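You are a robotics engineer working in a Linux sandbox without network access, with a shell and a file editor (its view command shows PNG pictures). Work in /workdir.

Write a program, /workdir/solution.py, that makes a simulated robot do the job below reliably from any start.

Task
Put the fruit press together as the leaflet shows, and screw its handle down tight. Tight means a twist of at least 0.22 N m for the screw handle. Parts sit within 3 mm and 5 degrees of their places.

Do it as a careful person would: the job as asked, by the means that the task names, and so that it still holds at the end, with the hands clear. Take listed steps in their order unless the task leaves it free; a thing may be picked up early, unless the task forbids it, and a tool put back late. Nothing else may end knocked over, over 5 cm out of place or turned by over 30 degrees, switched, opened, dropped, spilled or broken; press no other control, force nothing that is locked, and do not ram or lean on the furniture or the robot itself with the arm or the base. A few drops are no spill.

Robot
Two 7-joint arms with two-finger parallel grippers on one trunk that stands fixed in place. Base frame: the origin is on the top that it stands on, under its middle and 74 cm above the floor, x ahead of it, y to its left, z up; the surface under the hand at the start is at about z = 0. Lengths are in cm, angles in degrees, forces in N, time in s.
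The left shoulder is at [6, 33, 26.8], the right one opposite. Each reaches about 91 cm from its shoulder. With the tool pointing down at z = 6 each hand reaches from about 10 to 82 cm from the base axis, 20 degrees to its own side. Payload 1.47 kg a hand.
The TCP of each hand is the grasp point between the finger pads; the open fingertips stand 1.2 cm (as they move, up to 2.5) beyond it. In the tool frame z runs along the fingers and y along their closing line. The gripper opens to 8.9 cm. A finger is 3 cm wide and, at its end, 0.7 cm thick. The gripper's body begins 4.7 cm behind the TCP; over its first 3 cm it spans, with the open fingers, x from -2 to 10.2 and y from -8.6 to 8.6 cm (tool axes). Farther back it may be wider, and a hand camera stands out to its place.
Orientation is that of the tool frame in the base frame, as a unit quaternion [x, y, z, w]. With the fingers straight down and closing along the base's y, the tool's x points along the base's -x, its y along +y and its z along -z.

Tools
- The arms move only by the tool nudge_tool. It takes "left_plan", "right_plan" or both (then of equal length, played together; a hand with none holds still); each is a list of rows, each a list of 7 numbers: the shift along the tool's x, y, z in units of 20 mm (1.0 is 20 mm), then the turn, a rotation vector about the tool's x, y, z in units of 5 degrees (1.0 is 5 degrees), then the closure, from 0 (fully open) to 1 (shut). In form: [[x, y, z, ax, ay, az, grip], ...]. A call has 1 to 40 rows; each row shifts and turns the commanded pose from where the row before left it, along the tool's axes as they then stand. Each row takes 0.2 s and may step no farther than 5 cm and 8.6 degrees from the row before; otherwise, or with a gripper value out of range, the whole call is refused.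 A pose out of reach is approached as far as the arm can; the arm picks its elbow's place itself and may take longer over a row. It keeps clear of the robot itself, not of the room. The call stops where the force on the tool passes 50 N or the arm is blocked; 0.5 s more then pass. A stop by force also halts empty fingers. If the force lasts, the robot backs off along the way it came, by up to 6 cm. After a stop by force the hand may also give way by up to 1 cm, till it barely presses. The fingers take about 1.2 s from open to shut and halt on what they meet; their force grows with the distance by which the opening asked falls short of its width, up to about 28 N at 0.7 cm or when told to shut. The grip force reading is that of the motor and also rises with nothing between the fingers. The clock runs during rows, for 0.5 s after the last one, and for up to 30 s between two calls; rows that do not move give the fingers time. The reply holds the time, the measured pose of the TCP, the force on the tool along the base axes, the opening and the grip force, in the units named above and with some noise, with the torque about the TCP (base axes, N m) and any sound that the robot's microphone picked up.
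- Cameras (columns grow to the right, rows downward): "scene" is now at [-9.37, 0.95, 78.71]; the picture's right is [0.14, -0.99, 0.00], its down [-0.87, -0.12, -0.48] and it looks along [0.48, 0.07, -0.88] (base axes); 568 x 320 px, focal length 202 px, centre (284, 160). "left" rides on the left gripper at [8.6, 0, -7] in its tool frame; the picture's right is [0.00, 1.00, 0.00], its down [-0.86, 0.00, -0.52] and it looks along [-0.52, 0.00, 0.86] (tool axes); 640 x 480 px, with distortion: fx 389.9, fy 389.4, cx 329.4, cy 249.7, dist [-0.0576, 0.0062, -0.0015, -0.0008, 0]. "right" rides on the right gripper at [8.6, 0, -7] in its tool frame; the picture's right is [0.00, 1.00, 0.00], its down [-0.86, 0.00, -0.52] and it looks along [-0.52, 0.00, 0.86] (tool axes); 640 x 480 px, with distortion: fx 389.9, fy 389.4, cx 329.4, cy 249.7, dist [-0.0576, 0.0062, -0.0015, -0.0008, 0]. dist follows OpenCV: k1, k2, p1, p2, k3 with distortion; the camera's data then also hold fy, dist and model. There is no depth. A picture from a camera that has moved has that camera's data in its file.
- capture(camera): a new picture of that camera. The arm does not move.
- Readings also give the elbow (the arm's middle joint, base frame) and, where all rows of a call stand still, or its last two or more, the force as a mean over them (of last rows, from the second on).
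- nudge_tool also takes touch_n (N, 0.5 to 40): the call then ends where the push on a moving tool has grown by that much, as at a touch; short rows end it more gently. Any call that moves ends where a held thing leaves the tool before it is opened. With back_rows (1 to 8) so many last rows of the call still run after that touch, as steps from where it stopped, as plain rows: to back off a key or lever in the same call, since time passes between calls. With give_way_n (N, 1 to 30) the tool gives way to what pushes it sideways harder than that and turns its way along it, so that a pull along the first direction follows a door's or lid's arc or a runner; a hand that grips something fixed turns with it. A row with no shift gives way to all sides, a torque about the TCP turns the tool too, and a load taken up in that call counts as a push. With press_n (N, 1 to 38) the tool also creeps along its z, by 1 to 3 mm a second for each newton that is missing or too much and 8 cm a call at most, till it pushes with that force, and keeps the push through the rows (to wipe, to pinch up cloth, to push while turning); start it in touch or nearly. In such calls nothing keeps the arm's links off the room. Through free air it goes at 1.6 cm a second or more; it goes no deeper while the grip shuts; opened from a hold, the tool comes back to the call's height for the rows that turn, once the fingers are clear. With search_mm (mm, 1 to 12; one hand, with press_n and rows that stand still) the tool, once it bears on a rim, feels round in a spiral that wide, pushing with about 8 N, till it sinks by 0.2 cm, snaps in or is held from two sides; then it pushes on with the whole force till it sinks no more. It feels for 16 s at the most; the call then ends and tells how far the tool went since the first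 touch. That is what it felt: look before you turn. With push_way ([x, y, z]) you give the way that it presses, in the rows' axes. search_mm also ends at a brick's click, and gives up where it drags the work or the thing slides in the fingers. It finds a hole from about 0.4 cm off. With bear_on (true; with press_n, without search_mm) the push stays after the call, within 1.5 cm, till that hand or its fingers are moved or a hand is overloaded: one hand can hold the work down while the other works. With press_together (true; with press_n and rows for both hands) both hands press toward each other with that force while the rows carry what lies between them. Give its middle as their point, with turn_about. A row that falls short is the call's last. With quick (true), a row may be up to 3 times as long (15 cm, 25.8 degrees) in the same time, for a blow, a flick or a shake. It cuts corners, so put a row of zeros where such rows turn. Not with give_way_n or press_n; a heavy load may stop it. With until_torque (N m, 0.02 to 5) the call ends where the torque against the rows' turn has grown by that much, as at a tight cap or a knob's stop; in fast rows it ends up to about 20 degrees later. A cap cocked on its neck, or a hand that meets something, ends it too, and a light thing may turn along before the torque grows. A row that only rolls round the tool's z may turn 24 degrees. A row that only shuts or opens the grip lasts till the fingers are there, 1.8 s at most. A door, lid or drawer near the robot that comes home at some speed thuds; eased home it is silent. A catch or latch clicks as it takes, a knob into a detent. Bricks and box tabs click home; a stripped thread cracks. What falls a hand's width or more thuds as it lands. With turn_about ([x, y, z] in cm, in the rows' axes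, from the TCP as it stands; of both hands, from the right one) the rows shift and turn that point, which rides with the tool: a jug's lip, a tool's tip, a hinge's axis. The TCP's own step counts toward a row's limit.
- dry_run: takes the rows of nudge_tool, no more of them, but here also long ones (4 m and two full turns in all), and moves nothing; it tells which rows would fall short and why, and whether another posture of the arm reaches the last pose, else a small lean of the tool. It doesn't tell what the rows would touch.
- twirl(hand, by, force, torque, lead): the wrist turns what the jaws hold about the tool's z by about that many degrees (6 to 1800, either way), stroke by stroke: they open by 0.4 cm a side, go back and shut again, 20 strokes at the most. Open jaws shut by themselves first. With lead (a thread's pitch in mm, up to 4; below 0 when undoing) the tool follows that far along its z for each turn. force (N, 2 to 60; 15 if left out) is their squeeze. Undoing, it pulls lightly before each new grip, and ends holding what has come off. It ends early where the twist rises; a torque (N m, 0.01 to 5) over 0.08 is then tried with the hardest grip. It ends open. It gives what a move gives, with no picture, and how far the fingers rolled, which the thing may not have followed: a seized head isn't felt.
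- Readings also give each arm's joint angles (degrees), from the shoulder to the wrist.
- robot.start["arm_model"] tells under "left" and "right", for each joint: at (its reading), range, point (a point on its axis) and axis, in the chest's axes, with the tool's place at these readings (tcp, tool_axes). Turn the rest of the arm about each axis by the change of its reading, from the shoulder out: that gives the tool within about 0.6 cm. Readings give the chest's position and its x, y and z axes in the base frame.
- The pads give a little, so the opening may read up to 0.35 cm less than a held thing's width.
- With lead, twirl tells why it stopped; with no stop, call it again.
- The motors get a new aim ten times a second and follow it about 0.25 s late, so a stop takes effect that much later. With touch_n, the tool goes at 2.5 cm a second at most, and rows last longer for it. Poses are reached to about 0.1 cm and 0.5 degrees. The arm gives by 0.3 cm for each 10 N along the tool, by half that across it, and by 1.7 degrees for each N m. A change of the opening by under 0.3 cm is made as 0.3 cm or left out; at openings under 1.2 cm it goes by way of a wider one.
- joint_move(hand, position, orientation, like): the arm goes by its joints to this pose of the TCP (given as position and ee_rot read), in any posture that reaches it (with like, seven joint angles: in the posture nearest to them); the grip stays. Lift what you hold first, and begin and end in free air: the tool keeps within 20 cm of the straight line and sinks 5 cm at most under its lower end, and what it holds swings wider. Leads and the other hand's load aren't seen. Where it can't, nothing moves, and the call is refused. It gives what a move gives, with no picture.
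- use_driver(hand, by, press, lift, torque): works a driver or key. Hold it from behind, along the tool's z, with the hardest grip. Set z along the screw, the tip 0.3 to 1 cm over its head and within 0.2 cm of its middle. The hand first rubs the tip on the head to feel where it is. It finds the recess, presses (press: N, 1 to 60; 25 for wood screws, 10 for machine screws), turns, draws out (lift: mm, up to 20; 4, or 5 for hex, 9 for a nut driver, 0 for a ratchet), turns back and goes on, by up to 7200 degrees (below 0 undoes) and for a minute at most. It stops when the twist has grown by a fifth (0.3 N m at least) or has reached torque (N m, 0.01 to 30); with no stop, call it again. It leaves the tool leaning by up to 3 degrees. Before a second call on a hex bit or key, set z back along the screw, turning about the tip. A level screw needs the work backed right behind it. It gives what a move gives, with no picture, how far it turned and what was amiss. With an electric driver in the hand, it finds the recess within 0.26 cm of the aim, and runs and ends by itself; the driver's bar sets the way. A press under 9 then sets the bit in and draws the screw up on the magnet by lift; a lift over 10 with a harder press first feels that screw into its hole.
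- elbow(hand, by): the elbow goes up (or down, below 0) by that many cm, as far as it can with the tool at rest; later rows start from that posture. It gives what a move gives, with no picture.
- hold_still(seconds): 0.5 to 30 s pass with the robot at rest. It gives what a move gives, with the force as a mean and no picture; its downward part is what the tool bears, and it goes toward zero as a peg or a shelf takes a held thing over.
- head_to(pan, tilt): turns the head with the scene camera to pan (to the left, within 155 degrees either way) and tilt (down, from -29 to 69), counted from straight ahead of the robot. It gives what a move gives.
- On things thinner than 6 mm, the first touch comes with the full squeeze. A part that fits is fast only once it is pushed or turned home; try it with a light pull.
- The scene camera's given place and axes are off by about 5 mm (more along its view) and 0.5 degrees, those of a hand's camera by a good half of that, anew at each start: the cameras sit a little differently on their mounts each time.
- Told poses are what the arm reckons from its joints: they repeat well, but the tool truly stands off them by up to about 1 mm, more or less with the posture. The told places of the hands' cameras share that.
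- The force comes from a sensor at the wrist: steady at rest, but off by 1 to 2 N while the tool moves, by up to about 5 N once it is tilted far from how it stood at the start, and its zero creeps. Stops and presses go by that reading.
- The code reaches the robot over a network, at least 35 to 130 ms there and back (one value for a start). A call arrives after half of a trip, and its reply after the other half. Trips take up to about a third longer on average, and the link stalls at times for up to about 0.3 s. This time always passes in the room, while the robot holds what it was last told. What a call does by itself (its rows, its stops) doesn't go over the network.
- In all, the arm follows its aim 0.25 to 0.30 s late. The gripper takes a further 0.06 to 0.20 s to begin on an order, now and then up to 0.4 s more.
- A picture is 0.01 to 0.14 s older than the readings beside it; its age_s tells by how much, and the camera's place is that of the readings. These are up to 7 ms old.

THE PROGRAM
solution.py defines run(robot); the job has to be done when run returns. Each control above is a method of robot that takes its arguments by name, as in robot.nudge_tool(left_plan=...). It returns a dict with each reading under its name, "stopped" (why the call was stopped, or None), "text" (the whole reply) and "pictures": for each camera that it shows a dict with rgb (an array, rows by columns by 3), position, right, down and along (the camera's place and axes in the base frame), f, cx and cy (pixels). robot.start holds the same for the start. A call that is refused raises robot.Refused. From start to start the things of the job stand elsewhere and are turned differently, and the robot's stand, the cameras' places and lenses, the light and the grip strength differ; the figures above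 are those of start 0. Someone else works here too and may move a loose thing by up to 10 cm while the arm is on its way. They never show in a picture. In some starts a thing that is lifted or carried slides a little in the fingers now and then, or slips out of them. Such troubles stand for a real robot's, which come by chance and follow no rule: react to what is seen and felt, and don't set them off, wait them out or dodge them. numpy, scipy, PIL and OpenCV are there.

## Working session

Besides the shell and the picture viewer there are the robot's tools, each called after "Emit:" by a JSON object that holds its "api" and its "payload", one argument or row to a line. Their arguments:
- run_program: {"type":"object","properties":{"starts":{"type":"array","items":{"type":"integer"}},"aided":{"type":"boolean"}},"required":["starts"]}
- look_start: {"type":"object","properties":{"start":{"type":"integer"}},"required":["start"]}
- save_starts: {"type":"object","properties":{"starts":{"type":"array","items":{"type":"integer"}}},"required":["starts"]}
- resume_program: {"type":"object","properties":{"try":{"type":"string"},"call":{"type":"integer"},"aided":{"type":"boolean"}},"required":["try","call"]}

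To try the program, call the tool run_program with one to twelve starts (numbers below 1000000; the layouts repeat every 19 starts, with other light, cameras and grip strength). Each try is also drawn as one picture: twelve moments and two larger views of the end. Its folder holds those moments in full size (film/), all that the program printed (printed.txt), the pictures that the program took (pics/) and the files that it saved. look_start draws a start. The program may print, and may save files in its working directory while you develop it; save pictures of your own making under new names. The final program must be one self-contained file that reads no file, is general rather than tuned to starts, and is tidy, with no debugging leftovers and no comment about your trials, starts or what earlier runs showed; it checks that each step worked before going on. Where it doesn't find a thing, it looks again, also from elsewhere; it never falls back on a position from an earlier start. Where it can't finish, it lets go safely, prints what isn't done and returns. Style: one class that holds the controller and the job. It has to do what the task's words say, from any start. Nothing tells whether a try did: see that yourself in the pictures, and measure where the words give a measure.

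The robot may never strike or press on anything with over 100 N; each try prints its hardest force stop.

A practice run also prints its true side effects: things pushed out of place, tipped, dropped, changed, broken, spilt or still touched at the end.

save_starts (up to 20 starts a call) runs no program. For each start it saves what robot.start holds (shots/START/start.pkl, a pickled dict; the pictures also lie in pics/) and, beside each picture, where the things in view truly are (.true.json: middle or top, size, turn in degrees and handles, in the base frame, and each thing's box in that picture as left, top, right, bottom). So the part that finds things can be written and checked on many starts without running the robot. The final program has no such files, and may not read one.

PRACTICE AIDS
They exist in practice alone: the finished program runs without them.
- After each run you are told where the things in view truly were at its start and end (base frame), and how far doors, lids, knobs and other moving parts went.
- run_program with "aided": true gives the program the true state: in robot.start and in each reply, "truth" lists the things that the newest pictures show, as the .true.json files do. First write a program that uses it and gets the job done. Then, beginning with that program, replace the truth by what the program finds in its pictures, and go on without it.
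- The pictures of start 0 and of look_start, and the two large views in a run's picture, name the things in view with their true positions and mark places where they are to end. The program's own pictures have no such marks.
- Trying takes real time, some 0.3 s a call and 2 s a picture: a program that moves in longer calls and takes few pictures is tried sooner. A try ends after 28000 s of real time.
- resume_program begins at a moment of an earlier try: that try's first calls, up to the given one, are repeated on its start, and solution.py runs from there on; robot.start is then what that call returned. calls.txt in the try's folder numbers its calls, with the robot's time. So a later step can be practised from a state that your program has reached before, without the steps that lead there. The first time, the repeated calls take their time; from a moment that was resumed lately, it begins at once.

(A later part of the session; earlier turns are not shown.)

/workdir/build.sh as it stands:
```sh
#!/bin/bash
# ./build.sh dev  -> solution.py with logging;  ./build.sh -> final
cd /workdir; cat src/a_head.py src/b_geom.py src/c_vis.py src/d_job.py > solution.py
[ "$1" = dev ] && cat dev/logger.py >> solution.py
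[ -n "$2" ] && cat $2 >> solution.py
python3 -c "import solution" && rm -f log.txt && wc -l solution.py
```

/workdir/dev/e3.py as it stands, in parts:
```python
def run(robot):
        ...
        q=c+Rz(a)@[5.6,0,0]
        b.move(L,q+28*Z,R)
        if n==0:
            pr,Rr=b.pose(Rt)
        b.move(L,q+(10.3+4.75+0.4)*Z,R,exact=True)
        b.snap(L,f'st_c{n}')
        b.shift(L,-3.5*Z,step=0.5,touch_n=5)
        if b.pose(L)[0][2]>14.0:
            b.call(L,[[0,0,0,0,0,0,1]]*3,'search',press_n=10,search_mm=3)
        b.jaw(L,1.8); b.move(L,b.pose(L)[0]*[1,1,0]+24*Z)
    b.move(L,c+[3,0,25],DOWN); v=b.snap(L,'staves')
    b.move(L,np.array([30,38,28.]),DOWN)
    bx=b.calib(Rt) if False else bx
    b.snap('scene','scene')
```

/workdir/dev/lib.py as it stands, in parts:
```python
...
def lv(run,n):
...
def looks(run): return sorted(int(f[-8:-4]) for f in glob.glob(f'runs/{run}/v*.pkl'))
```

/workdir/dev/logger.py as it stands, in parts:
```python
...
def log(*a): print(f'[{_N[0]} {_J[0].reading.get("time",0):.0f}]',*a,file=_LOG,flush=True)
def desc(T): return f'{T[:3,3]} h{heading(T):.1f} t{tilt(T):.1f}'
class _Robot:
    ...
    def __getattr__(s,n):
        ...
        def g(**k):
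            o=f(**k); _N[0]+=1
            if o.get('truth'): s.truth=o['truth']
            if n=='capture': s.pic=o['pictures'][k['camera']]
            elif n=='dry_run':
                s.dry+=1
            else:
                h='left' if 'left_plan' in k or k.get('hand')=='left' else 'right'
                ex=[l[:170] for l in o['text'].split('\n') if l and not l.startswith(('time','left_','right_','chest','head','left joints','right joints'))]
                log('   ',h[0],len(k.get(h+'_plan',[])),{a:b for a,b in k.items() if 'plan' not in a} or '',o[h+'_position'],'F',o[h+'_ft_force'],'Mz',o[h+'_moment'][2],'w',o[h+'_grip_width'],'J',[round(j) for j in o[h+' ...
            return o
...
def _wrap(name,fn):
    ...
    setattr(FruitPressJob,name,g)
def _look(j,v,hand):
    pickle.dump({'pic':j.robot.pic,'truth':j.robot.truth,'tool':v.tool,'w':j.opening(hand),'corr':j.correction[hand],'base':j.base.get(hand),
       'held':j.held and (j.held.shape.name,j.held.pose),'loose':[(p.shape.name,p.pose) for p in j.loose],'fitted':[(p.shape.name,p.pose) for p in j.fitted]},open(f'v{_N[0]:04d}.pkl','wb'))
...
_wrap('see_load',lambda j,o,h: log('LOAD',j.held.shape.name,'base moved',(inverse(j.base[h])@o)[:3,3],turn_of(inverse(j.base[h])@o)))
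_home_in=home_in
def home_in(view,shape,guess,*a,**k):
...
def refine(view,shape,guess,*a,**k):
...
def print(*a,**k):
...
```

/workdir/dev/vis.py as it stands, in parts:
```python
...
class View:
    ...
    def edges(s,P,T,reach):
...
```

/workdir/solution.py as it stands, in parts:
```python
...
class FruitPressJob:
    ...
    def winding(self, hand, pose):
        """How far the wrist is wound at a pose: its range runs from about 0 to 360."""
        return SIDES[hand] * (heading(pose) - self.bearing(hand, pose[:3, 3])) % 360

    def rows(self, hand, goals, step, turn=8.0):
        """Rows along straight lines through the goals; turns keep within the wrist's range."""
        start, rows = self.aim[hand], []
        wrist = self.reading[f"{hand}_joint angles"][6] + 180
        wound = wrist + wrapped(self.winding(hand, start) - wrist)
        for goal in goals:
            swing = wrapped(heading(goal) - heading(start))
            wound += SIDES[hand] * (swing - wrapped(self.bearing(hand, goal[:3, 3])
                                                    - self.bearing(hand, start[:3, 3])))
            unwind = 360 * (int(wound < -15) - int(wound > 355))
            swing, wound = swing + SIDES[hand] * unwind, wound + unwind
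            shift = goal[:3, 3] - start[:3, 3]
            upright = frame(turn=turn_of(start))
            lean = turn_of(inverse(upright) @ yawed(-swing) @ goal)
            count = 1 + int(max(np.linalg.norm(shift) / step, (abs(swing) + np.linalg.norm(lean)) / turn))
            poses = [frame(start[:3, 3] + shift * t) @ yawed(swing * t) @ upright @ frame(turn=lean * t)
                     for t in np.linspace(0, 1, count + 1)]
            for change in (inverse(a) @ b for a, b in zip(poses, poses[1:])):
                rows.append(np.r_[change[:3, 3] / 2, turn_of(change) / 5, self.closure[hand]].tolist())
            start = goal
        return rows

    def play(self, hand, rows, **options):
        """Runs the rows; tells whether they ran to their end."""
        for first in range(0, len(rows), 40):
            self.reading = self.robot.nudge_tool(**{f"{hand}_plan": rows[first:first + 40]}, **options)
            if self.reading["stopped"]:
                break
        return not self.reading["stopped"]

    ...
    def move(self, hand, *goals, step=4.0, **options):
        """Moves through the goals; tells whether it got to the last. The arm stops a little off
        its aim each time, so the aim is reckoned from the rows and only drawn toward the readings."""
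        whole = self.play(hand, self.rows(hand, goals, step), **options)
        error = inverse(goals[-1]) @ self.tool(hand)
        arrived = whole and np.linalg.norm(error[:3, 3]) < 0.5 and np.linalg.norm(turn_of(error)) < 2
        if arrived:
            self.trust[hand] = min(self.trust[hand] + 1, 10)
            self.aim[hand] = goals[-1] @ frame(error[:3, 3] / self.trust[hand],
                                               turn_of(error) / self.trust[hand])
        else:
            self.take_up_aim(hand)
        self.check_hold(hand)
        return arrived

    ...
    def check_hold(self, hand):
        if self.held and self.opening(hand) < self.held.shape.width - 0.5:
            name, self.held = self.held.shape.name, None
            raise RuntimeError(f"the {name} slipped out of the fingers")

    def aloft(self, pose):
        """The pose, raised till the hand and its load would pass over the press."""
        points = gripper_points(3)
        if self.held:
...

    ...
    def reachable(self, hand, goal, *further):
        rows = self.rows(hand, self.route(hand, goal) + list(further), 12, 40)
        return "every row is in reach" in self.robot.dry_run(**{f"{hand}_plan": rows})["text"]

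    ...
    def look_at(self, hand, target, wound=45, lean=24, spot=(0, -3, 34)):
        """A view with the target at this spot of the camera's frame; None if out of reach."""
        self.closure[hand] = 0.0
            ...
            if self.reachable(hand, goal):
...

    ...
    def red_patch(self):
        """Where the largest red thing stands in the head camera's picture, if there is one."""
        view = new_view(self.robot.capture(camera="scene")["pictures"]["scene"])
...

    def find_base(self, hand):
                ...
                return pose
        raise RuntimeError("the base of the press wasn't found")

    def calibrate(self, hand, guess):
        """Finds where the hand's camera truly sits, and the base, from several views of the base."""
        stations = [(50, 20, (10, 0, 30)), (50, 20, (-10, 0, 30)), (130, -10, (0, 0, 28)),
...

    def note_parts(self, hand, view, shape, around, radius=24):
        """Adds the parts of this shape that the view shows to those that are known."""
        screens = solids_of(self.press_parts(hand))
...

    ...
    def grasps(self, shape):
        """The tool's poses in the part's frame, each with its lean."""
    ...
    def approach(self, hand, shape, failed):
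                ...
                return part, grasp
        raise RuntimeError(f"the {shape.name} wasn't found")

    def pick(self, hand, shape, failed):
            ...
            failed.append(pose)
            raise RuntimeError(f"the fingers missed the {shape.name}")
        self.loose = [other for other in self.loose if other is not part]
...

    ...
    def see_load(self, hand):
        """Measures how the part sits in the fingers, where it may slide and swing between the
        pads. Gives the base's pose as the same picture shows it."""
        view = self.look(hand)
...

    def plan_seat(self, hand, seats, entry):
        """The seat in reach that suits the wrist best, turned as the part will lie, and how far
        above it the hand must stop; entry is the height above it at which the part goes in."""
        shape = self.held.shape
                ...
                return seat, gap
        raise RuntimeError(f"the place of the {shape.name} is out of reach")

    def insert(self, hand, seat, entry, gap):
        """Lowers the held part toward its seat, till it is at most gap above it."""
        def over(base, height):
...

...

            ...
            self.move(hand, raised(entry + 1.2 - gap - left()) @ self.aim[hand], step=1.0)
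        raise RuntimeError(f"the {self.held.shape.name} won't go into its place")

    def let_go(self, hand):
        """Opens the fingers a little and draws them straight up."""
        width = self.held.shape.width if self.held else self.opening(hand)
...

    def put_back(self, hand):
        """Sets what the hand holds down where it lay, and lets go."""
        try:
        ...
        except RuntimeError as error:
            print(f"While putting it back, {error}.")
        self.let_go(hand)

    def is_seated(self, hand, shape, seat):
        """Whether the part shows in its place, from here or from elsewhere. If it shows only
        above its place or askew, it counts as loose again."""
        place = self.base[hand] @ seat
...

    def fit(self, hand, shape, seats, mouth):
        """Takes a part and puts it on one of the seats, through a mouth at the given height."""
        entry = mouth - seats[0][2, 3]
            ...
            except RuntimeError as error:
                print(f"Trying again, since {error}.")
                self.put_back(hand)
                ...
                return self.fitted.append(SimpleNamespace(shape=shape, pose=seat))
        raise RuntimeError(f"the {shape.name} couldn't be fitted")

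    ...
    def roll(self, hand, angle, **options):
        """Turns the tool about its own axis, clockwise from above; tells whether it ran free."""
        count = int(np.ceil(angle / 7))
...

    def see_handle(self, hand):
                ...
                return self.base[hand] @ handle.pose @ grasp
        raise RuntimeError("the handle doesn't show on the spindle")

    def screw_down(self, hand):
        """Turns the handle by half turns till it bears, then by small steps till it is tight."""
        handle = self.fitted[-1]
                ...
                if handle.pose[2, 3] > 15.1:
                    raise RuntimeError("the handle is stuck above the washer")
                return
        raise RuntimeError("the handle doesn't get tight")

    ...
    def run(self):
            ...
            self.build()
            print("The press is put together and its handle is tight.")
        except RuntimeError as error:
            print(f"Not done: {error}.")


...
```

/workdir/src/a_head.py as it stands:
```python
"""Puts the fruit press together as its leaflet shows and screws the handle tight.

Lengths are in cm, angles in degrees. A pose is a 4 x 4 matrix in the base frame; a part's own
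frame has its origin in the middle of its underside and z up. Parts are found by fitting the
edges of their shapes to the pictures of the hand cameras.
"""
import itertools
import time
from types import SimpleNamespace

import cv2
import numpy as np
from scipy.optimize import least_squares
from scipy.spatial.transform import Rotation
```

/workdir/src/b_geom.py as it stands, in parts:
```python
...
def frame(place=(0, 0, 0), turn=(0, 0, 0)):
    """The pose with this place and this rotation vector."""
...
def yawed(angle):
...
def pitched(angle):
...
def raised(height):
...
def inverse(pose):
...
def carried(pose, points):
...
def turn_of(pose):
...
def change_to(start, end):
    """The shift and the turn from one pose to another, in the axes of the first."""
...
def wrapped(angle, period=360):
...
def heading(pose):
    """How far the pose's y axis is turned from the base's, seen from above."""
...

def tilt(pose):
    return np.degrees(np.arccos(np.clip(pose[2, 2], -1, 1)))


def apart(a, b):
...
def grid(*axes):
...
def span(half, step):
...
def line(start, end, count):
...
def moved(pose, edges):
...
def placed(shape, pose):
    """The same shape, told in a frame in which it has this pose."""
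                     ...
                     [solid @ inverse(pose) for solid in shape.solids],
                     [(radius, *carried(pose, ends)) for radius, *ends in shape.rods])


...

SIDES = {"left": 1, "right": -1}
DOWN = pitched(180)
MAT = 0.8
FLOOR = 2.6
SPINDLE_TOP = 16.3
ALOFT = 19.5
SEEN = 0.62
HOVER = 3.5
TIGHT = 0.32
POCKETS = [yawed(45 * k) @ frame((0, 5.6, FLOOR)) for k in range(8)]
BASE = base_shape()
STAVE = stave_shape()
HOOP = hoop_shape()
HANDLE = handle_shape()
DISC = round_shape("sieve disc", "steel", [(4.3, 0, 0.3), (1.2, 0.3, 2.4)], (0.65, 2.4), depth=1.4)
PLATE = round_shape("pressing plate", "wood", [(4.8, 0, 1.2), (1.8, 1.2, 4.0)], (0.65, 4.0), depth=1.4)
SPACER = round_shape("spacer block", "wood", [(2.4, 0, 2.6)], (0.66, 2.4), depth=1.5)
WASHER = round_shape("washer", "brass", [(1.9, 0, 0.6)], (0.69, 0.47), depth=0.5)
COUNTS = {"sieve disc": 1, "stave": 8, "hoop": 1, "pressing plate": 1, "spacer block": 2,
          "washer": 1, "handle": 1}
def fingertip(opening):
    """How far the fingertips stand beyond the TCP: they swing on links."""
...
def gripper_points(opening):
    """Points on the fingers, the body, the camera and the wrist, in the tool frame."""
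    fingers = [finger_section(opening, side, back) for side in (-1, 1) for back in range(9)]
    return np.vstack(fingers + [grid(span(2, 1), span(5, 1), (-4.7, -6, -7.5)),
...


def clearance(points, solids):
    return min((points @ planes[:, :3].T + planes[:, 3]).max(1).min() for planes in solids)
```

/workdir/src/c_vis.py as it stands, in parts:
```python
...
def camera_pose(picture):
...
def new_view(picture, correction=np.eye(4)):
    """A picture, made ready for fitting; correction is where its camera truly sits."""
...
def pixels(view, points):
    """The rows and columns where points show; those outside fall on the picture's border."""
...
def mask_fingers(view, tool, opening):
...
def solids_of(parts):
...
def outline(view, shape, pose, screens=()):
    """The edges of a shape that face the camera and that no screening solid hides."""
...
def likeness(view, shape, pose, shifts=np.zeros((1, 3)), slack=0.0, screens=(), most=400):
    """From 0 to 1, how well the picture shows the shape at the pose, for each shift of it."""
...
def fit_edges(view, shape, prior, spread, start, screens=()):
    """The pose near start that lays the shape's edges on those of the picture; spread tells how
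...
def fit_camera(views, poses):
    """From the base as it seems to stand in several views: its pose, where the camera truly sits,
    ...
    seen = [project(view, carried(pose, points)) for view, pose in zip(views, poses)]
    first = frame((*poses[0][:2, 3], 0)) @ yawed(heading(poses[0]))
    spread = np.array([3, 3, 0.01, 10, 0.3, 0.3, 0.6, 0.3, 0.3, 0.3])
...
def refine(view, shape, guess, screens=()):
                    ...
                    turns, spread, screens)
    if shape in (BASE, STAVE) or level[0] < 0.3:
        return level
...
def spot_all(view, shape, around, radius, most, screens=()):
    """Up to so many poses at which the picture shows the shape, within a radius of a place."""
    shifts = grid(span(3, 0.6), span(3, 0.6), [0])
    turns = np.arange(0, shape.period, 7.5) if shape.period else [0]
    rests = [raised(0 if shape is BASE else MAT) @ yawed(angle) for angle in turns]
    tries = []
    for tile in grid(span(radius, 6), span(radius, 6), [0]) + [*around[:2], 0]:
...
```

```bash
cd /workdir && cp src/d_job.py /tmp/d_job_v1.py && cat > src/d_job.py <<'E'

# ---------------------------------------------------------------- the job

class FruitPressJob:
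    """Controls the two arms, one at a time, and builds the press. A step that fails raises
    RuntimeError."""

    def __init__(self, robot):
        self.robot = robot
        self.reading = robot.start
        self.arms = []
        for name, side in (("left", 1), ("right", -1)):
            self.arm = SimpleNamespace(name=name, side=side, shoulder=np.array([6, 33 * side]), closure=0.0)
            self.arm.aim, self.arm.trust = self.tool(), 10
            self.arm.mount = inverse(self.tool()) @ camera_pose(robot.start["pictures"][name])
            self.arm.correction = np.eye(4)   # where its camera truly sits
            self.arm.base = None              # the pose of the press's base, as this arm reckons it
            self.arms.append(self.arm)
        self.loose = []     # parts seen lying about: shape and pose
        self.fitted = []    # parts in the press: shape and pose on the base
        self.held = None    # the part in the fingers: shape, pose in the tool frame, where it lay

    # ------------------------------------------------------------ moving

    def sensed(self, what):
        return self.reading[f"{self.arm.name}_{what}"]

    def tool(self):
        return frame(self.sensed("position"), Rotation.from_quat(self.sensed("ee_rot")).as_rotvec(degrees=True))

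    def bearing(self, place):
        x, y = place[:2] - self.arm.shoulder
        return np.degrees(np.arctan2(y, x))

    def winding(self, pose):
        """How far the wrist is wound at a pose: its range runs from about 0 to 360."""
        return self.arm.side * (heading(pose) - self.bearing(pose[:3, 3])) % 360

    def rows(self, goals, step, turn=8.0):
        """Rows along straight lines through the goals; turns keep within the wrist's range."""
        start, side, rows = self.arm.aim, self.arm.side, []
        wrist = self.sensed("joint angles")[6] + 180
        wound = wrist + wrapped(self.winding(start) - wrist)
        for goal in goals:
            swing = wrapped(heading(goal) - heading(start))
            wound += side * (swing - wrapped(self.bearing(goal[:3, 3]) - self.bearing(start[:3, 3])))
            unwind = 360 * (int(wound < -15) - int(wound > 355))
            swing, wound = swing + side * unwind, wound + unwind
            shift = goal[:3, 3] - start[:3, 3]
            upright = frame(turn=turn_of(start))
            lean = turn_of(inverse(upright) @ yawed(-swing) @ goal)
            count = 1 + int(max(np.linalg.norm(shift) / step, (abs(swing) + np.linalg.norm(lean)) / turn))
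            poses = [frame(start[:3, 3] + shift * t) @ yawed(swing * t) @ upright @ frame(turn=lean * t)
                     for t in np.linspace(0, 1, count + 1)]
            rows += [change_to(a, b) / (2, 2, 2, 5, 5, 5) for a, b in zip(poses, poses[1:])]
            start = goal
        return rows

    def plan(self, rows):
        return {f"{self.arm.name}_plan": [[*map(float, row), self.arm.closure] for row in rows]}

    def play(self, rows, **options):
        """Runs the rows; tells whether they ran to their end."""
        for first in range(0, len(rows), 40):
            self.reading = self.robot.nudge_tool(**self.plan(rows[first:first + 40]), **options)
            if self.reading["stopped"]:
                break
        return not self.reading["stopped"]

    def take_up_aim(self):
        self.arm.aim, self.arm.trust = self.tool(), 1

    def move(self, *goals, step=4.0, **options):
        """Moves through the goals; tells whether it got to the last. The arm stops a little off
        its aim each time, so the aim is reckoned from the rows and only drawn toward the readings."""
        whole = self.play(self.rows(goals, step), **options)
        error = change_to(goals[-1], self.tool())
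        arrived = whole and np.linalg.norm(error[:3]) < 0.5 and np.linalg.norm(error[3:]) < 2
        if arrived:
            self.arm.trust = min(self.arm.trust + 1, 10)
            self.arm.aim = goals[-1] @ frame(error[:3] / self.arm.trust, error[3:] / self.arm.trust)
        else:
            self.take_up_aim()
        self.check_hold()
        return arrived

    def press(self, force, **options):
        self.play(np.zeros((3, 6)), press_n=force, **options)
        self.take_up_aim()
        self.check_hold()

    def ask_opening(self, opening):
        """Sets the opening that the next rows ask for."""
        self.arm.closure = float(np.clip(1 - opening / WIDE_OPEN, 0, 1))

    def set_jaws(self, opening):
        self.ask_opening(opening)
        self.play(np.zeros((1, 6)))

    def check_hold(self):
        if self.held and self.sensed("grip_width") < self.held.shape.width - 0.5:
            name, self.held = self.held.shape.name, None
            raise RuntimeError(f"the {name} slipped out of the fingers")

    def aloft(self, pose):
        """The pose, raised till the hand and its load would pass over the press."""
        points = gripper_points(3)
        if self.held:
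            points = np.vstack([points, carried(self.held.pose, self.held.shape.edges[:, :3])])
        return raised(max(0, ALOFT - carried(pose, points)[:, 2].min())) @ pose

    def route(self, goal):
        start = self.arm.aim
        if np.hypot(*(goal - start)[:2, 3]) < 1.5 and np.linalg.norm(change_to(start, goal)[3:]) < 12:
            return [goal]
        return [self.aloft(start), self.aloft(goal), goal]

    def reachable(self, goal, *further):
        """Whether the arm gets through these poses, with its hand clear of both shoulders."""
        points = np.vstack([carried(pose, gripper_points(4)) for pose in (goal, *further)])
        for arm in self.arms:
            if np.hypot(*(points[:, :2] - arm.shoulder).T).min() < (6 if arm is self.arm else 13.5):
                return False
        rows = self.rows(self.route(goal) + list(further), 12, 40)
        return "every row is in reach" in self.robot.dry_run(**self.plan(rows))["text"]

    def travel(self, goal):
        if not self.move(*self.route(goal)):
            raise RuntimeError(f"the {self.arm.name} arm was held up on its way")

    def park(self):
        """Takes the hand far out to its own side."""
        place = np.array([30, 62 * self.arm.side, 30])
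        self.ask_opening(WIDE_OPEN)
        for wound in (60, 120, 180):
            goal = frame(place) @ yawed(self.bearing(place) + self.arm.side * wound) @ DOWN
            if self.reachable(goal):
                return self.travel(goal)
        raise RuntimeError(f"the {self.arm.name} arm can't get out of the way")

    def use(self, arm):
        if arm is not self.arm:
            self.park()
            self.arm = arm

    def arms_for(self, place):
        """Both arms; first the one on whose side of the press this place is."""
        return self.arms[::1 if place[1] > self.arm.base[1, 3] else -1]

    # ------------------------------------------------------------ seeing

    def look(self):
        time.sleep(0.25)
        picture = self.robot.capture(camera=self.arm.name)["pictures"][self.arm.name]
        view = new_view(picture, self.arm.correction)
        view.tool = camera_pose(picture) @ inverse(self.arm.mount)
        mask_fingers(view, view.tool, self.sensed("grip_width"))
        return view

    def look_at(self, target, wound=45, lean=24, spot=(0, -3, 39)):
        """A view with the target at this spot of the camera's frame; None if out of reach."""
        self.ask_opening(WIDE_OPEN)
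        for more_wound, less_lean in itertools.product((0, 45, -35, 90, 135), (0, 25)):
            yaw = self.bearing(target) + self.arm.side * (wound + more_wound)
            turned = yawed(yaw) @ pitched(lean - less_lean) @ DOWN
            goal = self.aloft(frame(target - carried(turned @ self.arm.mount, spot)) @ turned)
            if self.reachable(goal):
                self.travel(goal)
                return self.look()
        return None

    def press_parts(self):
        return [SimpleNamespace(shape=BASE, pose=self.arm.base)] + [
            SimpleNamespace(shape=part.shape, pose=self.arm.base @ part.pose) for part in self.fitted]

    def solids(self, but=None):
        return solids_of(self.press_parts() + [part for part in self.loose if part is not but])

    def red_patch(self):
        """Where the largest red thing stands in the head camera's picture, if there is one."""
        view = new_view(self.robot.capture(camera="scene")["pictures"]["scene"])
        places = grid(np.arange(10, 56), np.arange(-40, 41), [4])
        red = view.colours["red"][pixels(view, places)].reshape(46, 81) == 0
        density = cv2.blur(np.float32(red), (13, 13), borderType=cv2.BORDER_CONSTANT)
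        return [places[density.argmax()]] if density.max() > 0.3 else []

    def find_base(self):
        for target in [*self.red_patch(), *grid((30, 45), (5, -20, 30), [4])]:
            view = self.look_at(target)
            for pose in spot_all(view, BASE, target, 18, 1) if view else []:
                return pose
        raise RuntimeError("the base of the press wasn't found")

    def calibrate(self, guess):
        """Finds where the hand's camera truly sits, and the base, from several views of the base."""
        stations = [(50, 20, (10, 0, 30)), (50, 20, (-10, 0, 30)), (130, -10, (0, 0, 28)),
                    (210, 20, (0, -6, 30)), (130, 25, (0, -3, 26)), (20, 0, (0, -3, 28)),
                    (170, 10, (8, 0, 30)), (90, 10, (-8, 0, 30))]
        guess = frame((*guess[:2, 3], 0)) @ yawed(heading(guess))
        views, poses = [], []
        for station in stations:
            view = self.look_at(carried(guess, (0, 0, 4.5)), *station)
            if view is None:
                continue
            score, pose = home_in(view, BASE, guess, grid(span(1.8, 0.2), span(1.8, 0.2), span(0.8, 0.8)),
                                  [yawed(angle) for angle in (-3, 0, 3)], [1, 1, 1, 1, 1, 5])
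            if score > SEEN:
                views.append(view)
                poses.append(pose)
            for chosen in itertools.combinations(range(len(views)), 4):
                base, correction, misfit = fit_camera([views[i] for i in chosen],
                                                      [poses[i] for i in chosen])
                if misfit < 0.6:
                    self.arm.base, self.arm.correction = base, correction
                    return
        raise RuntimeError(f"the {self.arm.name} camera's views of the base don't agree")

    def known(self, shape):
        return [part for part in self.loose if part.shape is shape]

    def forget(self, part):
        self.loose = [other for other in self.loose if other is not part]

    def note_parts(self, view, shape, around):
        """Adds the parts of this shape that the view shows to those that are known."""
        for pose in spot_all(view, shape, around, 24, COUNTS[shape.name], solids_of(self.press_parts())):
            in_press = np.hypot(*(pose - self.arm.base)[:2, 3]) < 8
            if not in_press and all(apart(pose, part.pose) > 3 for part in self.known(shape)):
                self.loose.append(SimpleNamespace(shape=shape, pose=pose))

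    def search(self, shapes, near=(), views=1):
        """Looks over this arm's side of the table till a part of each shape is known, in so many
        views at least."""
        offsets = np.array([(-5, 27), (8, 27), (0, 42), (-12, 15), (12, 10), (-10, 45), (14, 42), (0, 0)])
        for target in [*near, *(self.arm.base[:3, 3] + (x, y * self.arm.side, 3) for x, y in offsets)]:
            view = self.look_at(target)
            if view is None:
                continue
            views -= 1
            for shape in shapes:
                if shape is STAVE or len(self.known(shape)) < COUNTS[shape.name]:
                    self.note_parts(view, shape, target)
            if views <= 0 and all(self.known(shape) for shape in shapes):
                return

    def find(self, shape, near):
        """A loose part of this shape; if none is known, it is sought near a place, then all over."""
        for arm in self.arms_for(near):
            if not self.known(shape):
                self.use(arm)
                self.search([shape], [near])
        if not self.known(shape):
            raise RuntimeError(f"the {shape.name} wasn't found")
        return self.known(shape)[0]

    # ------------------------------------------------------------ taking a part

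    def plan_grasp(self, part, failed):
        """The best grasp in reach, if any: clear of other things, upright, unlike those that failed."""
        points = gripper_points(part.shape.width + 2)
        ground = carried(part.pose, part.shape.edges[:, :3])[:, 2].min()
        solids = self.solids(part)
        options = []
        for grasp, lean in grasps(part.shape):
            pose = part.pose @ grasp
            wound = self.winding(pose)
            room = min(clearance(carried(pose, points), solids), 1.5)
            dip = max(0, ground - carried(pose, points)[:, 2].min())
            cost = abs(wound - 70) / 60 + abs(lean) / 2 - 2 * room + 40 * (room < 0.3) + 30 * dip
            cost += sum(np.linalg.norm(change_to(pose, other)[3:]) < 40 for other in failed) * 4
            if wound < 335:
                options.append((cost, grasp, pose))
        for _, grasp, pose in sorted(options, key=lambda option: option[0]):
            if self.reachable(raised(part.shape.depth + HOVER) @ pose, pose):
                return grasp
        return None

    def approach(self, shape, failed):
        """Brings an open hand over a part that a fresh picture shows there; gives part and grasp."""
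        near = self.tool()[:3, 3] * (1, 1, 0)
        for _ in range(12):
            part = self.find(shape, near)
            near = part.pose[:3, 3]
            for arm in self.arms_for(near):
                self.use(arm)
                grasp = self.plan_grasp(part, failed)
                if grasp is not None:
                    break
            else:
                self.forget(part)
                raise RuntimeError(f"the {shape.name} is out of reach")
            self.ask_opening(shape.width + 2)
            self.travel(raised(shape.depth + HOVER) @ part.pose @ grasp)
            score, pose = refine(self.look(), shape, frame(near) @ yawed(heading(part.pose)), self.solids(part))
            change, part.pose = inverse(part.pose) @ pose, pose
            if score < SEEN:
                self.forget(part)
            elif np.linalg.norm(change[:3, 3]) < 1.2 and tilt(change) < 6:
                return part, grasp
        raise RuntimeError(f"the {shape.name} doesn't show clearly")

    def pick(self, shape, failed):
        part, grasp = self.approach(shape, failed)
        pose = part.pose @ grasp
        self.move(pose @ raised(-shape.depth - 0.8))
        self.move(pose, step=0.4, touch_n=8)
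        if apart(self.tool(), pose) < 0.3:
            self.set_jaws(0)
        if abs(self.sensed("grip_width") - shape.width) > 0.4:
            failed.append(pose)
            raise RuntimeError(f"the fingers missed the {shape.name}")
        self.forget(part)
        self.held = SimpleNamespace(shape=shape, pose=inverse(grasp), origin=part.pose)
        self.move(raised(2.5) @ pose, step=1.0)

    # ------------------------------------------------------------ fitting a part

    def see_load(self):
        """Measures how the part sits in the fingers, where it may slide and swing between the
        pads. Gives the base's pose as the same picture shows it."""
        view = self.look()
        pads, hold = view.tool @ raised(1.5), raised(-1.5) @ self.held.pose
        sag = 12 if self.held.shape is HOOP else 0
        score, pose = home_in(
            view, placed(self.held.shape, hold), pads, grid(span(0.8, 0.2), [0], np.arange(-0.4, 1.3, 0.2)),
            [frame(turn=turn) for turn in grid(span(sag, 4), span(24, 3), [0])],
            [0.2, 0.08, 0.2, 0.5 + sag / 3, 3, 0.7], solids_of(self.press_parts()), doubt=0.02)
        if score > SEEN - 0.1:
            self.held.pose = inverse(view.tool) @ pose @ hold
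        load = SimpleNamespace(shape=self.held.shape, pose=view.tool @ self.held.pose)
        screens = solids_of(self.press_parts()[1:] + [load])
        base = fit_edges(view, BASE, self.arm.base, [0.1, 0.1, 0.02, 0.03, 0.03, 0.3], self.arm.base, screens)
        return base if likeness(view, BASE, base, screens=screens)[0] > SEEN else self.arm.base

    def plan_seat(self, seats, entry):
        """The seat in reach that suits the wrist best, turned as the part will lie, and how far
        above it the hand must stop; entry is the height above it at which the part goes in."""
        shape = self.held.shape
        points = gripper_points(shape.width + 0.8)
        solids = solids_of(self.press_parts())
        options = []
        for seat, angle in itertools.product(seats, range(0, 360, shape.period or 15)):
            pose = self.arm.base @ seat @ yawed(angle) @ inverse(self.held.pose)
            gap = entry
            while gap > 0 and clearance(carried(raised(max(gap - 0.2, 0)) @ pose, points), solids) > 0.25:
                gap = max(gap - 0.2, 0)
            wound = self.winding(pose)
            if wound < 335:
                options.append((abs(wound - 90) / 60 + 3 * gap, seat @ yawed(angle), pose, gap))
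        for _, seat, pose, gap in sorted(options, key=lambda option: option[0]):
            if self.reachable(raised(entry + 1.2) @ pose, raised(gap) @ pose):
                return seat, gap
        raise RuntimeError(f"the place of the {shape.name} is out of reach")

    def insert(self, seat, entry, gap):
        """Lowers the held part toward its seat, till it is at most gap above it."""
        def over(base, height):
            return raised(height) @ base @ seat @ inverse(self.held.pose)

        def left():
            return (self.tool() @ self.held.pose)[2, 3] - seat[2, 3] - gap

        for _ in range(4):
            for _ in range(3):
                self.travel(over(self.arm.base, entry + 1.2))
                before = self.held.pose
                base = self.see_load()
                if tilt(inverse(before) @ self.held.pose) < 4:
                    break
            self.move(over(base, entry + 0.5), step=1.0)
            self.move(over(base, gap or -0.2), step=0.3, touch_n=5)
            for feel in ({}, {}, {"search_mm": 3}):
                if left() > (3 if gap else 0.25):
                    self.press(9, **feel)
                if 0.25 < left() < entry - gap - 0.8:
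                    self.move(raised(-left()) @ self.arm.aim, step=0.3, touch_n=8)
            if left() < 0.25:
                return
            self.move(raised(entry + 1.2 - gap - left()) @ self.arm.aim, step=1.0)
        raise RuntimeError(f"the {self.held.shape.name} won't go into its place")

    def let_go(self):
        """Opens the fingers a little and draws them straight up."""
        width = self.held.shape.width if self.held else self.sensed("grip_width")
        self.held = None
        self.set_jaws(width + 0.8)
        self.move(raised(4) @ self.arm.aim, step=1.5)

    def put_back(self):
        """Sets what the hand holds down where it lay, and lets go."""
        try:
            if self.held:
                goal = self.held.origin @ inverse(self.held.pose)
                self.travel(raised(3) @ goal)
                self.move(raised(-0.3) @ goal, step=0.4, touch_n=4)
        except RuntimeError as error:
            print(f"While putting it back, {error}.")
        self.let_go()

    def is_seated(self, shape, seat):
        """Whether the part shows in its place, from here or from elsewhere. If it shows only
        above its place or askew, it counts as loose again."""
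        place = self.arm.base @ seat
        screens = solids_of(self.press_parts())
        sightings = []
        for wound in (None, 45, 135):
            view = self.look_at(place[:3, 3], wound, 0, (0, -3, 22)) if wound else self.look()
            if view is None:
                continue
            score, pose = home_in(view, shape, place, grid(span(0.2, 0.2), span(0.2, 0.2), np.arange(0, 2.3, 0.2)),
                                  [np.eye(4)], [0.3, 0.3, 0.5, 3, 3, 3], screens, doubt=0.01)
            if score > SEEN - 0.1:
                if abs((pose - place)[2, 3]) < (0.5 if shape is STAVE else 0.25) and tilt(pose) < 4.5:
                    return True
                sightings.append(SimpleNamespace(shape=shape, pose=pose))
        self.loose = sightings[-1:] + self.loose
        return False

    def fit(self, shape, seats, mouth):
        """Takes a part and puts it on one of the seats, through a mouth at the given height."""
        entry = mouth - seats[0][2, 3]
        failed = []
        for _ in range(6):
            seat = None
            try:
                self.pick(shape, failed)
                seat, gap = self.plan_seat(seats, entry)
                self.insert(seat, entry, gap)
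                self.let_go()
            except RuntimeError as error:
                print(f"Trying again, since {error}.")
                self.put_back()
            if seat is not None and self.is_seated(shape, seat):
                return self.fitted.append(SimpleNamespace(shape=shape, pose=seat))
        raise RuntimeError(f"the {shape.name} couldn't be fitted")

    # ------------------------------------------------------------ the handle

    def roll(self, angle, **options):
        """Turns the tool about its own axis, clockwise from above; tells whether it ran free."""
        count = int(np.ceil(angle / 7))
        whole = self.play([[0, 0, 0, 0, 0, angle / count / 5]] * count, **options)
        self.take_up_aim()
        return whole

    def see_handle(self):
        """Brings the hand over the handle, with the wrist turned back, and measures the handle's
        height and turn; gives the grasp on its hub."""
        handle = self.fitted[-1]
        grasp = next(grasps(HANDLE))[0]
        guess = min((self.arm.base @ handle.pose @ yawed(flip) for flip in (0, 180)),
                    key=lambda pose: abs(self.stroke(pose @ grasp) - 150))
        self.ask_opening(HANDLE.width + 1.6)
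        for height in (4, 7):
            self.travel(raised(height) @ guess @ grasp)
            score, pose = home_in(self.look(), HANDLE, guess, grid([0], [0], span(0.6, 0.2)),
                                  [yawed(angle) for angle in span(28, 4)], [0.05, 0.05, 0.5, 0.5, 0.5, 10],
                                  solids_of(self.press_parts()[:-1]))
            if score > SEEN - 0.1:
                seen = inverse(self.arm.base) @ pose
                handle.pose = raised(seen[2, 3]) @ yawed(heading(seen))
                return self.arm.base @ handle.pose @ grasp
        raise RuntimeError("the handle doesn't show on the spindle")

    def stroke(self, pose):
        """How far the wrist may turn clockwise from a pose, with the camera away from the shoulder."""
        return 90 + self.arm.side * (self.winding(pose) - 180)

    def screw_down(self):
        """Turns the handle by half turns till it bears, then by small steps till it is tight."""
        self.use(min(self.arms, key=lambda arm: np.linalg.norm(arm.base[:2, 3] - arm.shoulder)))
        handle = self.fitted[-1]
        for _ in range(30):
            grasp = self.see_handle()
            self.move(grasp, step=1.0)
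            idle = self.sensed("moment")[2]
            self.set_jaws(0)
            free = self.roll(self.stroke(grasp), press_n=3, until_torque=0.2)
            twist = 0
            for _ in range(0 if free else 15):
                self.roll(2)
                twist = self.sensed("moment")[2] - idle
                if twist > TIGHT:
                    break
            handle.pose = handle.pose @ yawed(heading(self.tool()) - heading(grasp))
            self.let_go()
            if twist > TIGHT:
                self.see_handle()
                if handle.pose[2, 3] > 15.1:
                    raise RuntimeError("the handle is stuck above the washer")
                return
        raise RuntimeError("the handle doesn't get tight")

    # ------------------------------------------------------------ the whole job

    def prepare(self):
        left, right = self.arms
        self.use(left)
        self.use(right)
        self.calibrate(self.find_base())
        self.search([HOOP, SPACER, WASHER, HANDLE])
        self.use(left)
        self.calibrate(right.base)
        self.search([DISC, PLATE, STAVE], views=2)

    def build(self):
        self.prepare()
        self.fit(DISC, [raised(FLOOR)], SPINDLE_TOP)
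        for _ in POCKETS:
            self.fit(STAVE, [pocket for pocket in POCKETS
                             if all(apart(pocket, part.pose) > 1 for part in self.fitted)], 4.8)
        self.fit(HOOP, [raised(11.3)], 12.8)
        self.fit(PLATE, [raised(5.0)], SPINDLE_TOP)
        self.fit(SPACER, [raised(9.0)], SPINDLE_TOP)
        self.fit(SPACER, [raised(11.6)], SPINDLE_TOP)
        self.fit(WASHER, [raised(14.2)], SPINDLE_TOP)
        self.fit(HANDLE, [raised(15.8) @ yawed(angle) for angle in (0, 45, 90, 135)], SPINDLE_TOP)
        self.screw_down()
        self.park()

    def run(self):
        try:
            self.build()
            print("The press is put together and its handle is tight.")
        except RuntimeError as error:
            print(f"Not done: {error}.")


def run(robot):
    FruitPressJob(robot).run()
E
python3 - <<'E'
s=open('src/b_geom.py').read()
s=s.replace('SIDES = {"left": 1, "right": -1}\n','').replace("TIGHT = 0.32\n","TIGHT = 0.35\nWIDE_OPEN = 8.92\n")
s=s.replace('''def clearance(''','''def grasps(shape):
    """The tool's poses in the part's frame, each with its lean about the closing line."""
    if shape is HOOP:
        sites = [yawed(45 * k) @ frame((0, 5.87, 0)) @ yawed(flip) for k in range(8) for flip in (0, 180)]
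    else:
        sites = [yawed(angle) for angle in range(0, 360, shape.period or 15)]
    for site, lean in itertools.product(sites, (0, -8, 8, -16, 16)):
        tips = shape.height - shape.depth + 0.8 * abs(np.sin(np.radians(lean)))
        yield site @ raised(tips) @ pitched(lean) @ raised(fingertip(shape.width)) @ DOWN, lean


def clearance(''')
s=s.replace("for side in (-1, 1) for back in range(9)]","for side in (-1, 1) for back in np.arange(0.2, 9)]")
open('src/b_geom.py','w').write(s)
s=open('src/d_job.py').read()
s=s.replace("dip = max(0, ground - carried(pose, points)[:, 2].min())","dip = max(0, ground + 0.2 - carried(pose, points)[:, 2].min())")
open('src/d_job.py','w').write(s)
s=open('dev/logger.py').read()
i=s.index('def _look'); j=s.index('_home_in=home_in')
s=s[:i]+'''def _look(j,v):
    pickle.dump({'pic':j.robot.pic,'truth':j.robot.truth,'tool':v.tool,'w':j.sensed('grip_width'),'corr':j.arm.correction,'base':j.arm.base,
       'held':j.held and (j.held.shape.name,j.held.pose),'loose':[(p.shape.name,p.pose) for p in j.loose],'fitted':[(p.shape.name,p.pose) for p in j.fitted]},open(f'v{_N[0]:04d}.pkl','wb'))
_wrap('look',_look)
_wrap('calibrate',lambda j,o,g: log('CAL',j.arm.name,desc(j.arm.base),j.arm.correction[:3,3],turn_of(j.arm.correction)))
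_wrap('search',lambda j,o,*a,**k: log('SEARCH',*[f'{p.shape.name[:5]} {desc(p.pose)};' for p in j.loose]))
_wrap('plan_grasp',lambda j,o,p,f: log('GRASP',j.arm.name,p.shape.name,desc(p.pose),*(['none'] if o is None else ['wound',round(j.winding(p.pose@o)),'lean',round(180-tilt(o))]),'dry',j.robot.dry))
_wrap('plan_seat',lambda j,o,*a: log('SEAT',j.held.shape.name,desc(o[0]),'gap',round(o[1],2)))
_wrap('is_seated',lambda j,o,s,seat: log('SEATED',s.name,o))
_wrap('see_load',lambda j,o: log('LOAD',j.held.shape.name,'base moved',change_to(j.arm.base,o)))
'''+s[j:]
open('dev/logger.py','w').write(s)
E
cat > /tmp/push.py <<'E'
def _b(j):
    left,right=j.arms; j.use(left); j.use(right); j.calibrate(j.find_base())
    j.set_jaws(0); B=frame(j.arm.base[:3,3])
    j.travel(B@frame((11.5,0,5))@yawed(90)@DOWN)
    j.move(B@frame((6,0,5))@yawed(90)@DOWN,step=0.3,touch_n=30); print(j.sensed('ft_force'),j.sensed('position'))
    j.move(frame((1,0,0))@j.arm.aim)
FruitPressJob.build=_b
E
./build.sh dev /tmp/push.py
```

```text
1110 solution.py
```

Emit:
{"api": "run_program", "payload": {
  "starts": [24],
  "aided": true
}}

```text
start 24: the program ran to its end; ended at 45 s after 27 calls; force stops 0; side effects: fp base is still touched; picture: runs/013_start24/film.png
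truly, at the start (base frame, cm): fruit press base middle [21.4, 22.0, 8.2], turned -90.0 degrees; basket stave middle [29.9, 60.1, 5.8], turned -86.0 degrees; basket stave middle [30.3, 53.5, 5.8], turned -86.0 degrees; basket stave middle [30.8, 46.9, 5.8], turned -86.0 degrees; basket stave middle [31.2, 40.3, 5.8], turned -86.0 degrees; basket stave middle [34.9, 60.4, 5.8], turned -86.0 degrees; basket stave middle [35.3, 53.8, 5.8], turned -86.0 degrees; basket stave middle [35.8, 47.2, 5.8], turned -86.0 degrees; basket stave middle [36.2, 40.6, 5.8], turned -86.0 degrees; basket hoop middle [28.5, 4.0, 1.7], turned -13.0 degrees; sieve disc middle [19.2, 39.6, 2.0], turned -128.0 degrees; pressing plate middle [10.9, 53.4, 2.6], turned -56.0 degrees; spacer block middle [33.1, -13.0, 2.1], turned -90.0 degrees; spacer block middle [23.3, -13.2, 2.1], turned 134.0 degrees; thrust washer middle [16.1, -12.5, 1.9], turned -90.0 degrees; screw handle middle [16.1, 1.0, 2.0], turned -90.0 degrees
truly, at the end (base frame, cm): fruit press base middle [18.6, 22.0, 8.2], turned -91.0 degrees; basket stave middle [29.9, 60.1, 5.8], turned -86.0 degrees; basket stave middle [30.3, 53.5, 5.8], turned -86.0 degrees; basket stave middle [30.8, 46.9, 5.8], turned -86.0 degrees; basket stave middle [31.2, 40.3, 5.8], turned -86.0 degrees; basket stave middle [34.9, 60.4, 5.8], turned -86.0 degrees; basket stave middle [35.3, 53.8, 5.8], turned -86.0 degrees; basket stave middle [35.8, 47.2, 5.8], turned -86.0 degrees; basket stave middle [36.2, 40.6, 5.8], turned -86.0 degrees; basket hoop middle [28.5, 4.0, 1.7], turned -13.0 degrees; sieve disc middle [19.2, 39.6, 2.0], turned -128.0 degrees; pressing plate middle [10.9, 53.4, 2.6], turned -56.0 degrees; spacer block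 middle [33.1, -13.0, 2.1], turned -90.0 degrees; spacer block middle [23.3, -13.2, 2.1], turned 134.0 degrees; thrust washer middle [16.1, -12.5, 1.9], turned -90.0 degrees; screw handle middle [16.1, 1.0, 2.0], turned -90.0 degrees
[16.0, 0.2, -0.2] [29.56, 21.75, 5.22]
The press is put together and its handle is tight.
```

```bash
cd /workdir; cat > /tmp/a.py <<'E'
exec(open('dev/lib.py').read())
import collections
R=collections.defaultdict(list)
for run in ('011_start0','012_start30','012_start37','012_start26','012_start28'):
  for n in looks(run):
    d=pickle.load(open(f'runs/{run}/v{n:04d}.pkl','rb'))
    if not d['held']: continue
    v=lv(run,n); load=SimpleNamespace(shape=v.held.shape,pose=v.tool@v.held.pose)
    screens=solids_of(v.press[1:]+[load])
    o=[]
    for sh in ((0,0,0),(0.5,0,0),(0,0.5,0),(1.5,0,0),(0,1.5,0),(3,3,0)):
        g=frame(sh)@v.base
        b=fit_edges(v,BASE,g,[0.1,0.1,0.02,0.03,0.03,0.3],g,screens); o.append(likeness(v,BASE,b,screens=screens)[0])
    R[(len(v.fitted),v.held.shape.name[:6])].append((o[0],max(o[1:3]),max(o[3:]),len(outline(v,BASE,v.base,screens))))
for k in sorted(R): a=np.array(R[k]); print(k,'true',a[:,0].round(2),'0.5:',a[:,1].max().round(2),'far:',a[:,2].max().round(2),'n',a[:,3].min())
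E
python3 /tmp/a.py
```

```text
(0, 'sieve ') true [0.92 0.93 0.88 0.89 0.92 0.91] 0.5: 0.47 far: 0.32 n 158.0
(1, 'stave') true [0.91 0.92 0.89 0.94 0.92] 0.5: 0.43 far: 0.28 n 276.0
(2, 'stave') true [0.92 0.89 0.87 0.88 0.91 0.88] 0.5: 0.46 far: 0.29 n 256.0
(3, 'stave') true [0.88 0.89 0.9  0.89 0.92 0.9 ] 0.5: 0.52 far: 0.38 n 241.0
(4, 'stave') true [0.88 0.87 0.88 0.86 0.9 ] 0.5: 0.54 far: 0.34 n 222.0
(5, 'stave') true [0.85 0.91 0.83 0.89 0.79] 0.5: 0.5 far: 0.34 n 179.0
(6, 'stave') true [0.89 0.89 0.9  0.83 0.89 0.88] 0.5: 0.49 far: 0.29 n 160.0
(7, 'stave') true [0.83 0.84 0.85 0.87 0.85] 0.5: 0.53 far: 0.31 n 160.0
(8, 'stave') true [0.83 0.85 0.82 0.87 0.87] 0.5: 0.52 far: 0.26 n 137.0
(9, 'hoop') true [0.88 0.87 0.88 0.88 0.86] 0.5: 0.54 far: 0.3 n 116.0
(10, 'pressi') true [0.81 0.77 0.37 0.   0.86 0.8  0.81] 0.5: 0.53 far: 0.31 n 10.0
(11, 'spacer') true [0.69 0.69 0.74 0.74 0.67] 0.5: 0.53 far: 0.37 n 65.0
(12, 'spacer') true [0.7  0.78 0.77 0.82 0.71] 0.5: 0.51 far: 0.41 n 62.0
(13, 'washer') true [0.82 0.8  0.83 0.72] 0.5: 0.54 far: 0.48 n 62.0
(14, 'handle') true [0.87 0.82 0.83 0.85] 0.5: 0.62 far: 0.35 n 60.0
```

```bash
cd /workdir && python3 - <<'E'
s=open('src/c_vis.py').read()
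s=s.replace('''    if shape in (BASE, STAVE) or level[0] < 0.3:''','''    if shape.name in ("base", "stave") or level[0] < 0.3:''')
s=s.replace('''    turns = np.arange(0, shape.period, 7.5) if shape.period else [0]
    rests = [raised(0 if shape is BASE else MAT) @ yawed(angle) for angle in turns]
''','''    rests = [raised(0 if shape.name == "base" else MAT) @ yawed(angle) for angle in span(shape.period / 2, 7.5)]
''')
open('src/c_vis.py','w').write(s)
s=open('src/b_geom.py').read()
s=s.replace('''[(radius, *carried(pose, ends)) for radius, *ends in shape.rods])''','''[(radius, *carried(pose, ends)) for radius, *ends in shape.rods], shape.period)''')
open('src/b_geom.py','w').write(s)
s=open('src/d_job.py').read()
def rep(a,b,new):
    global s
    i=s.index(a); j=s.index(b,i) if b else len(s)
    s=s[:i]+new+s[j:]
s=s.replace('''None if out of reach."""
        self.ask_opening(WIDE_OPEN)
''','''None if out of reach."""
        if not self.held:
            self.ask_opening(WIDE_OPEN)
''')
s=s.replace('''    def known(self, shape):''','''    def follow_base(self):
        """Finds the press again, in case it has been moved."""
        turn = yawed(heading(self.arm.base))
        press = placed(BASE, turn)
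        press.solids += [solid @ inverse(turn) for solid in solids_of(self.fitted)]
        for wound in (45, 135, 90):
            view = self.look_at(self.arm.base[:3, 3], wound, spot=(0, -9, 39))
            for pose in spot_all(view, press, self.arm.base[:3, 3], 12, 1, self.load(view)) if view else []:
                pose = levelled(pose) @ turn
                if apart(pose, self.arm.base) > 0.3 or abs(wrapped(heading(pose) - heading(turn))) > 1.5:
                    change = pose @ inverse(self.arm.base)
                    for arm in self.arms:
                        arm.base = change @ arm.base
                return
        raise RuntimeError("the press wasn't found again")

    def known(self, shape):''')
s=s.replace('''    def red_patch(self):''','''    def load(self, view):
        """The solids of the held part, as they stood for a view."""
        pose = self.held and view.tool @ self.held.pose
        return solids_of([SimpleNamespace(shape=self.held.shape, pose=pose)] if self.held else [])

    def red_patch(self):''')
s=s.replace("guess = frame((*guess[:2, 3], 0)) @ yawed(heading(guess))\n        views","guess = levelled(guess)\n        views")
s=s.replace('''                    self.arm.base, self.arm.correction = base, correction
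                    return
        raise RuntimeError(f"the {self.arm.name} camera's views of the base don't agree")
''','''                    self.arm.base, self.arm.correction = base, correction
                    return True
        return False
''').replace('''from several views of the base."""''','''from several views of the base;
        tells whether they agreed."""''')
s=s.replace("pads. Gives the base's pose as the same picture shows it.","pads. Gives the base's pose, if the same picture shows it.")
s=s.replace('''        load = SimpleNamespace(shape=self.held.shape, pose=view.tool @ self.held.pose)
        screens = solids_of(self.press_parts()[1:] + [load])
''','''        screens = solids_of(self.press_parts()[1:]) + self.load(view)
''').replace("> SEEN else self.arm.base\n","> SEEN else None\n")
rep('''    def insert(''','''            self.move(over(base, gap or -0.2)''','''    def line_up(self, seat, height):
        """Brings the held part to this height over its seat, by sight; gives the tool's pose
        at which it would be seated."""
        sought = False
        for _ in range(4):
            before = self.held.pose
            self.travel(raised(height) @ self.arm.base @ seat @ inverse(before))
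            base = self.see_load()
            if base is None and not sought:
                self.follow_base()
                sought = True
            elif tilt(inverse(before) @ self.held.pose) < 4:
                break
        return (self.arm.base if base is None else base) @ seat @ inverse(self.held.pose)

    def insert(self, seat, entry, gap):
        """Lowers the held part toward its seat, till it is at most gap above it."""
        def left():
            return (self.tool() @ self.held.pose)[2, 3] - seat[2, 3] - gap

        for _ in range(4):
            home = self.line_up(seat, entry + 1.2)
            self.move(raised(entry + 0.5) @ home, step=1.0)
''')
s=s.replace("self.move(over(base, gap or -0.2), step","self.move(raised(gap or -0.2) @ home, step")
rep('''        guess = min((self.arm.base @ handle.pose''','''            score, pose = home_in(self.look(), HANDLE''','''        for height in (4, 7):
            guess = min((self.arm.base @ handle.pose @ yawed(flip) for flip in (0, 180)),
                        key=lambda pose: abs(self.stroke(pose @ grasp) - 150))
            self.ask_opening(HANDLE.width + 1.6)
            self.travel(raised(height) @ guess @ grasp)
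''')
s=s.replace('''                return self.arm.base @ handle.pose @ grasp
''','''                return self.arm.base @ handle.pose @ grasp
            self.follow_base()
''')
rep('''    def prepare(''','''    def build''','''    def prepare(self):
        """Finds the base, and with each hand the parts on its side."""
        self.park()
        self.arm = self.arms[0]
        for arm, shapes in zip(self.arms[::-1], ([HOOP, SPACER, WASHER, HANDLE], [DISC, PLATE, STAVE])):
            self.use(arm)
            if not any(self.calibrate(self.find_base()) for _ in range(3)):
                raise RuntimeError(f"the {arm.name} camera's views of the base don't agree")
            self.search(shapes, views=2)
        if apart(*(arm.base for arm in self.arms)) > 0.5:
            self.arms[1].base = self.arms[0].base

''')
open('src/d_job.py','w').write(s)
s=open('src/b_geom.py').read()
s=s.replace('''def tilt(''','''def levelled(pose):
    """The pose, stood upright on the table."""
    return frame((*pose[:2, 3], 0)) @ yawed(heading(pose))


def tilt(''')
open('src/b_geom.py','w').write(s)
s=open('src/c_vis.py').read()
s=s.replace("first = frame((*poses[0][:2, 3], 0)) @ yawed(heading(poses[0]))","first = levelled(poses[0])")
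open('src/c_vis.py','w').write(s)
E
grep -n "def prepare" -A16 src/d_job.py
```

```text
526:    def prepare(self):
527-        """Finds the base, and with each hand the parts on its side."""
528-        self.park()
529-        self.arm = self.arms[0]
530-        for arm, shapes in zip(self.arms[::-1], ([HOOP, SPACER, WASHER, HANDLE], [DISC, PLATE, STAVE])):
531-            self.use(arm)
532-            if not any(self.calibrate(self.find_base()) for _ in range(3)):
533-                raise RuntimeError(f"the {arm.name} camera's views of the base don't agree")
534-            self.search(shapes, views=2)
535-        if apart(*(arm.base for arm in self.arms)) > 0.5:
536-            self.arms[1].base = self.arms[0].base
537-
538-    def build(self):
539-        self.prepare()
540-        self.fit(DISC, [raised(FLOOR)], SPINDLE_TOP)
541-        for _ in POCKETS:
542-            self.fit(STAVE, [pocket for pocket in POCKETS
```

```bash
cd /workdir && python3 - <<'E'
s=open('src/d_job.py').read()
i=s.index('    def prepare('); j=s.index('    def build')
s=s[:i]+'''    def prepare(self):
        """Finds the base, and with each hand the parts on its side."""
        left, right = self.arms
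        self.use(left)
        for arm, shapes in ((right, [HOOP, SPACER, WASHER, HANDLE]), (left, [DISC, PLATE, STAVE])):
            self.use(arm)
            if not any(self.calibrate(self.find_base()) for _ in range(3)):
                raise RuntimeError(f"the {arm.name} camera's views of the base don't agree")
            self.search(shapes, views=2)
        right.base = right.base @ yawed(45 * round((heading(left.base) - heading(right.base)) / 45))
        if apart(left.base, right.base) > 0.5:
            right.base = left.base

'''+s[j:]
open('src/d_job.py','w').write(s)
s=open('dev/logger.py').read()
s=s.replace("'base moved',change_to(j.arm.base,o))","'base moved',None if o is None else change_to(j.arm.base,o))")
s=s.replace("_home_in=home_in","_wrap('follow_base',lambda j,o: log('FOLLOW',desc(j.arm.base)))\n_home_in=home_in")
open('dev/logger.py','w').write(s)
E
./build.sh dev; python3 -m pyflakes solution.py 2>&1 | head
```

```text
1141 solution.py
python3.13: No module named pyflakes
```

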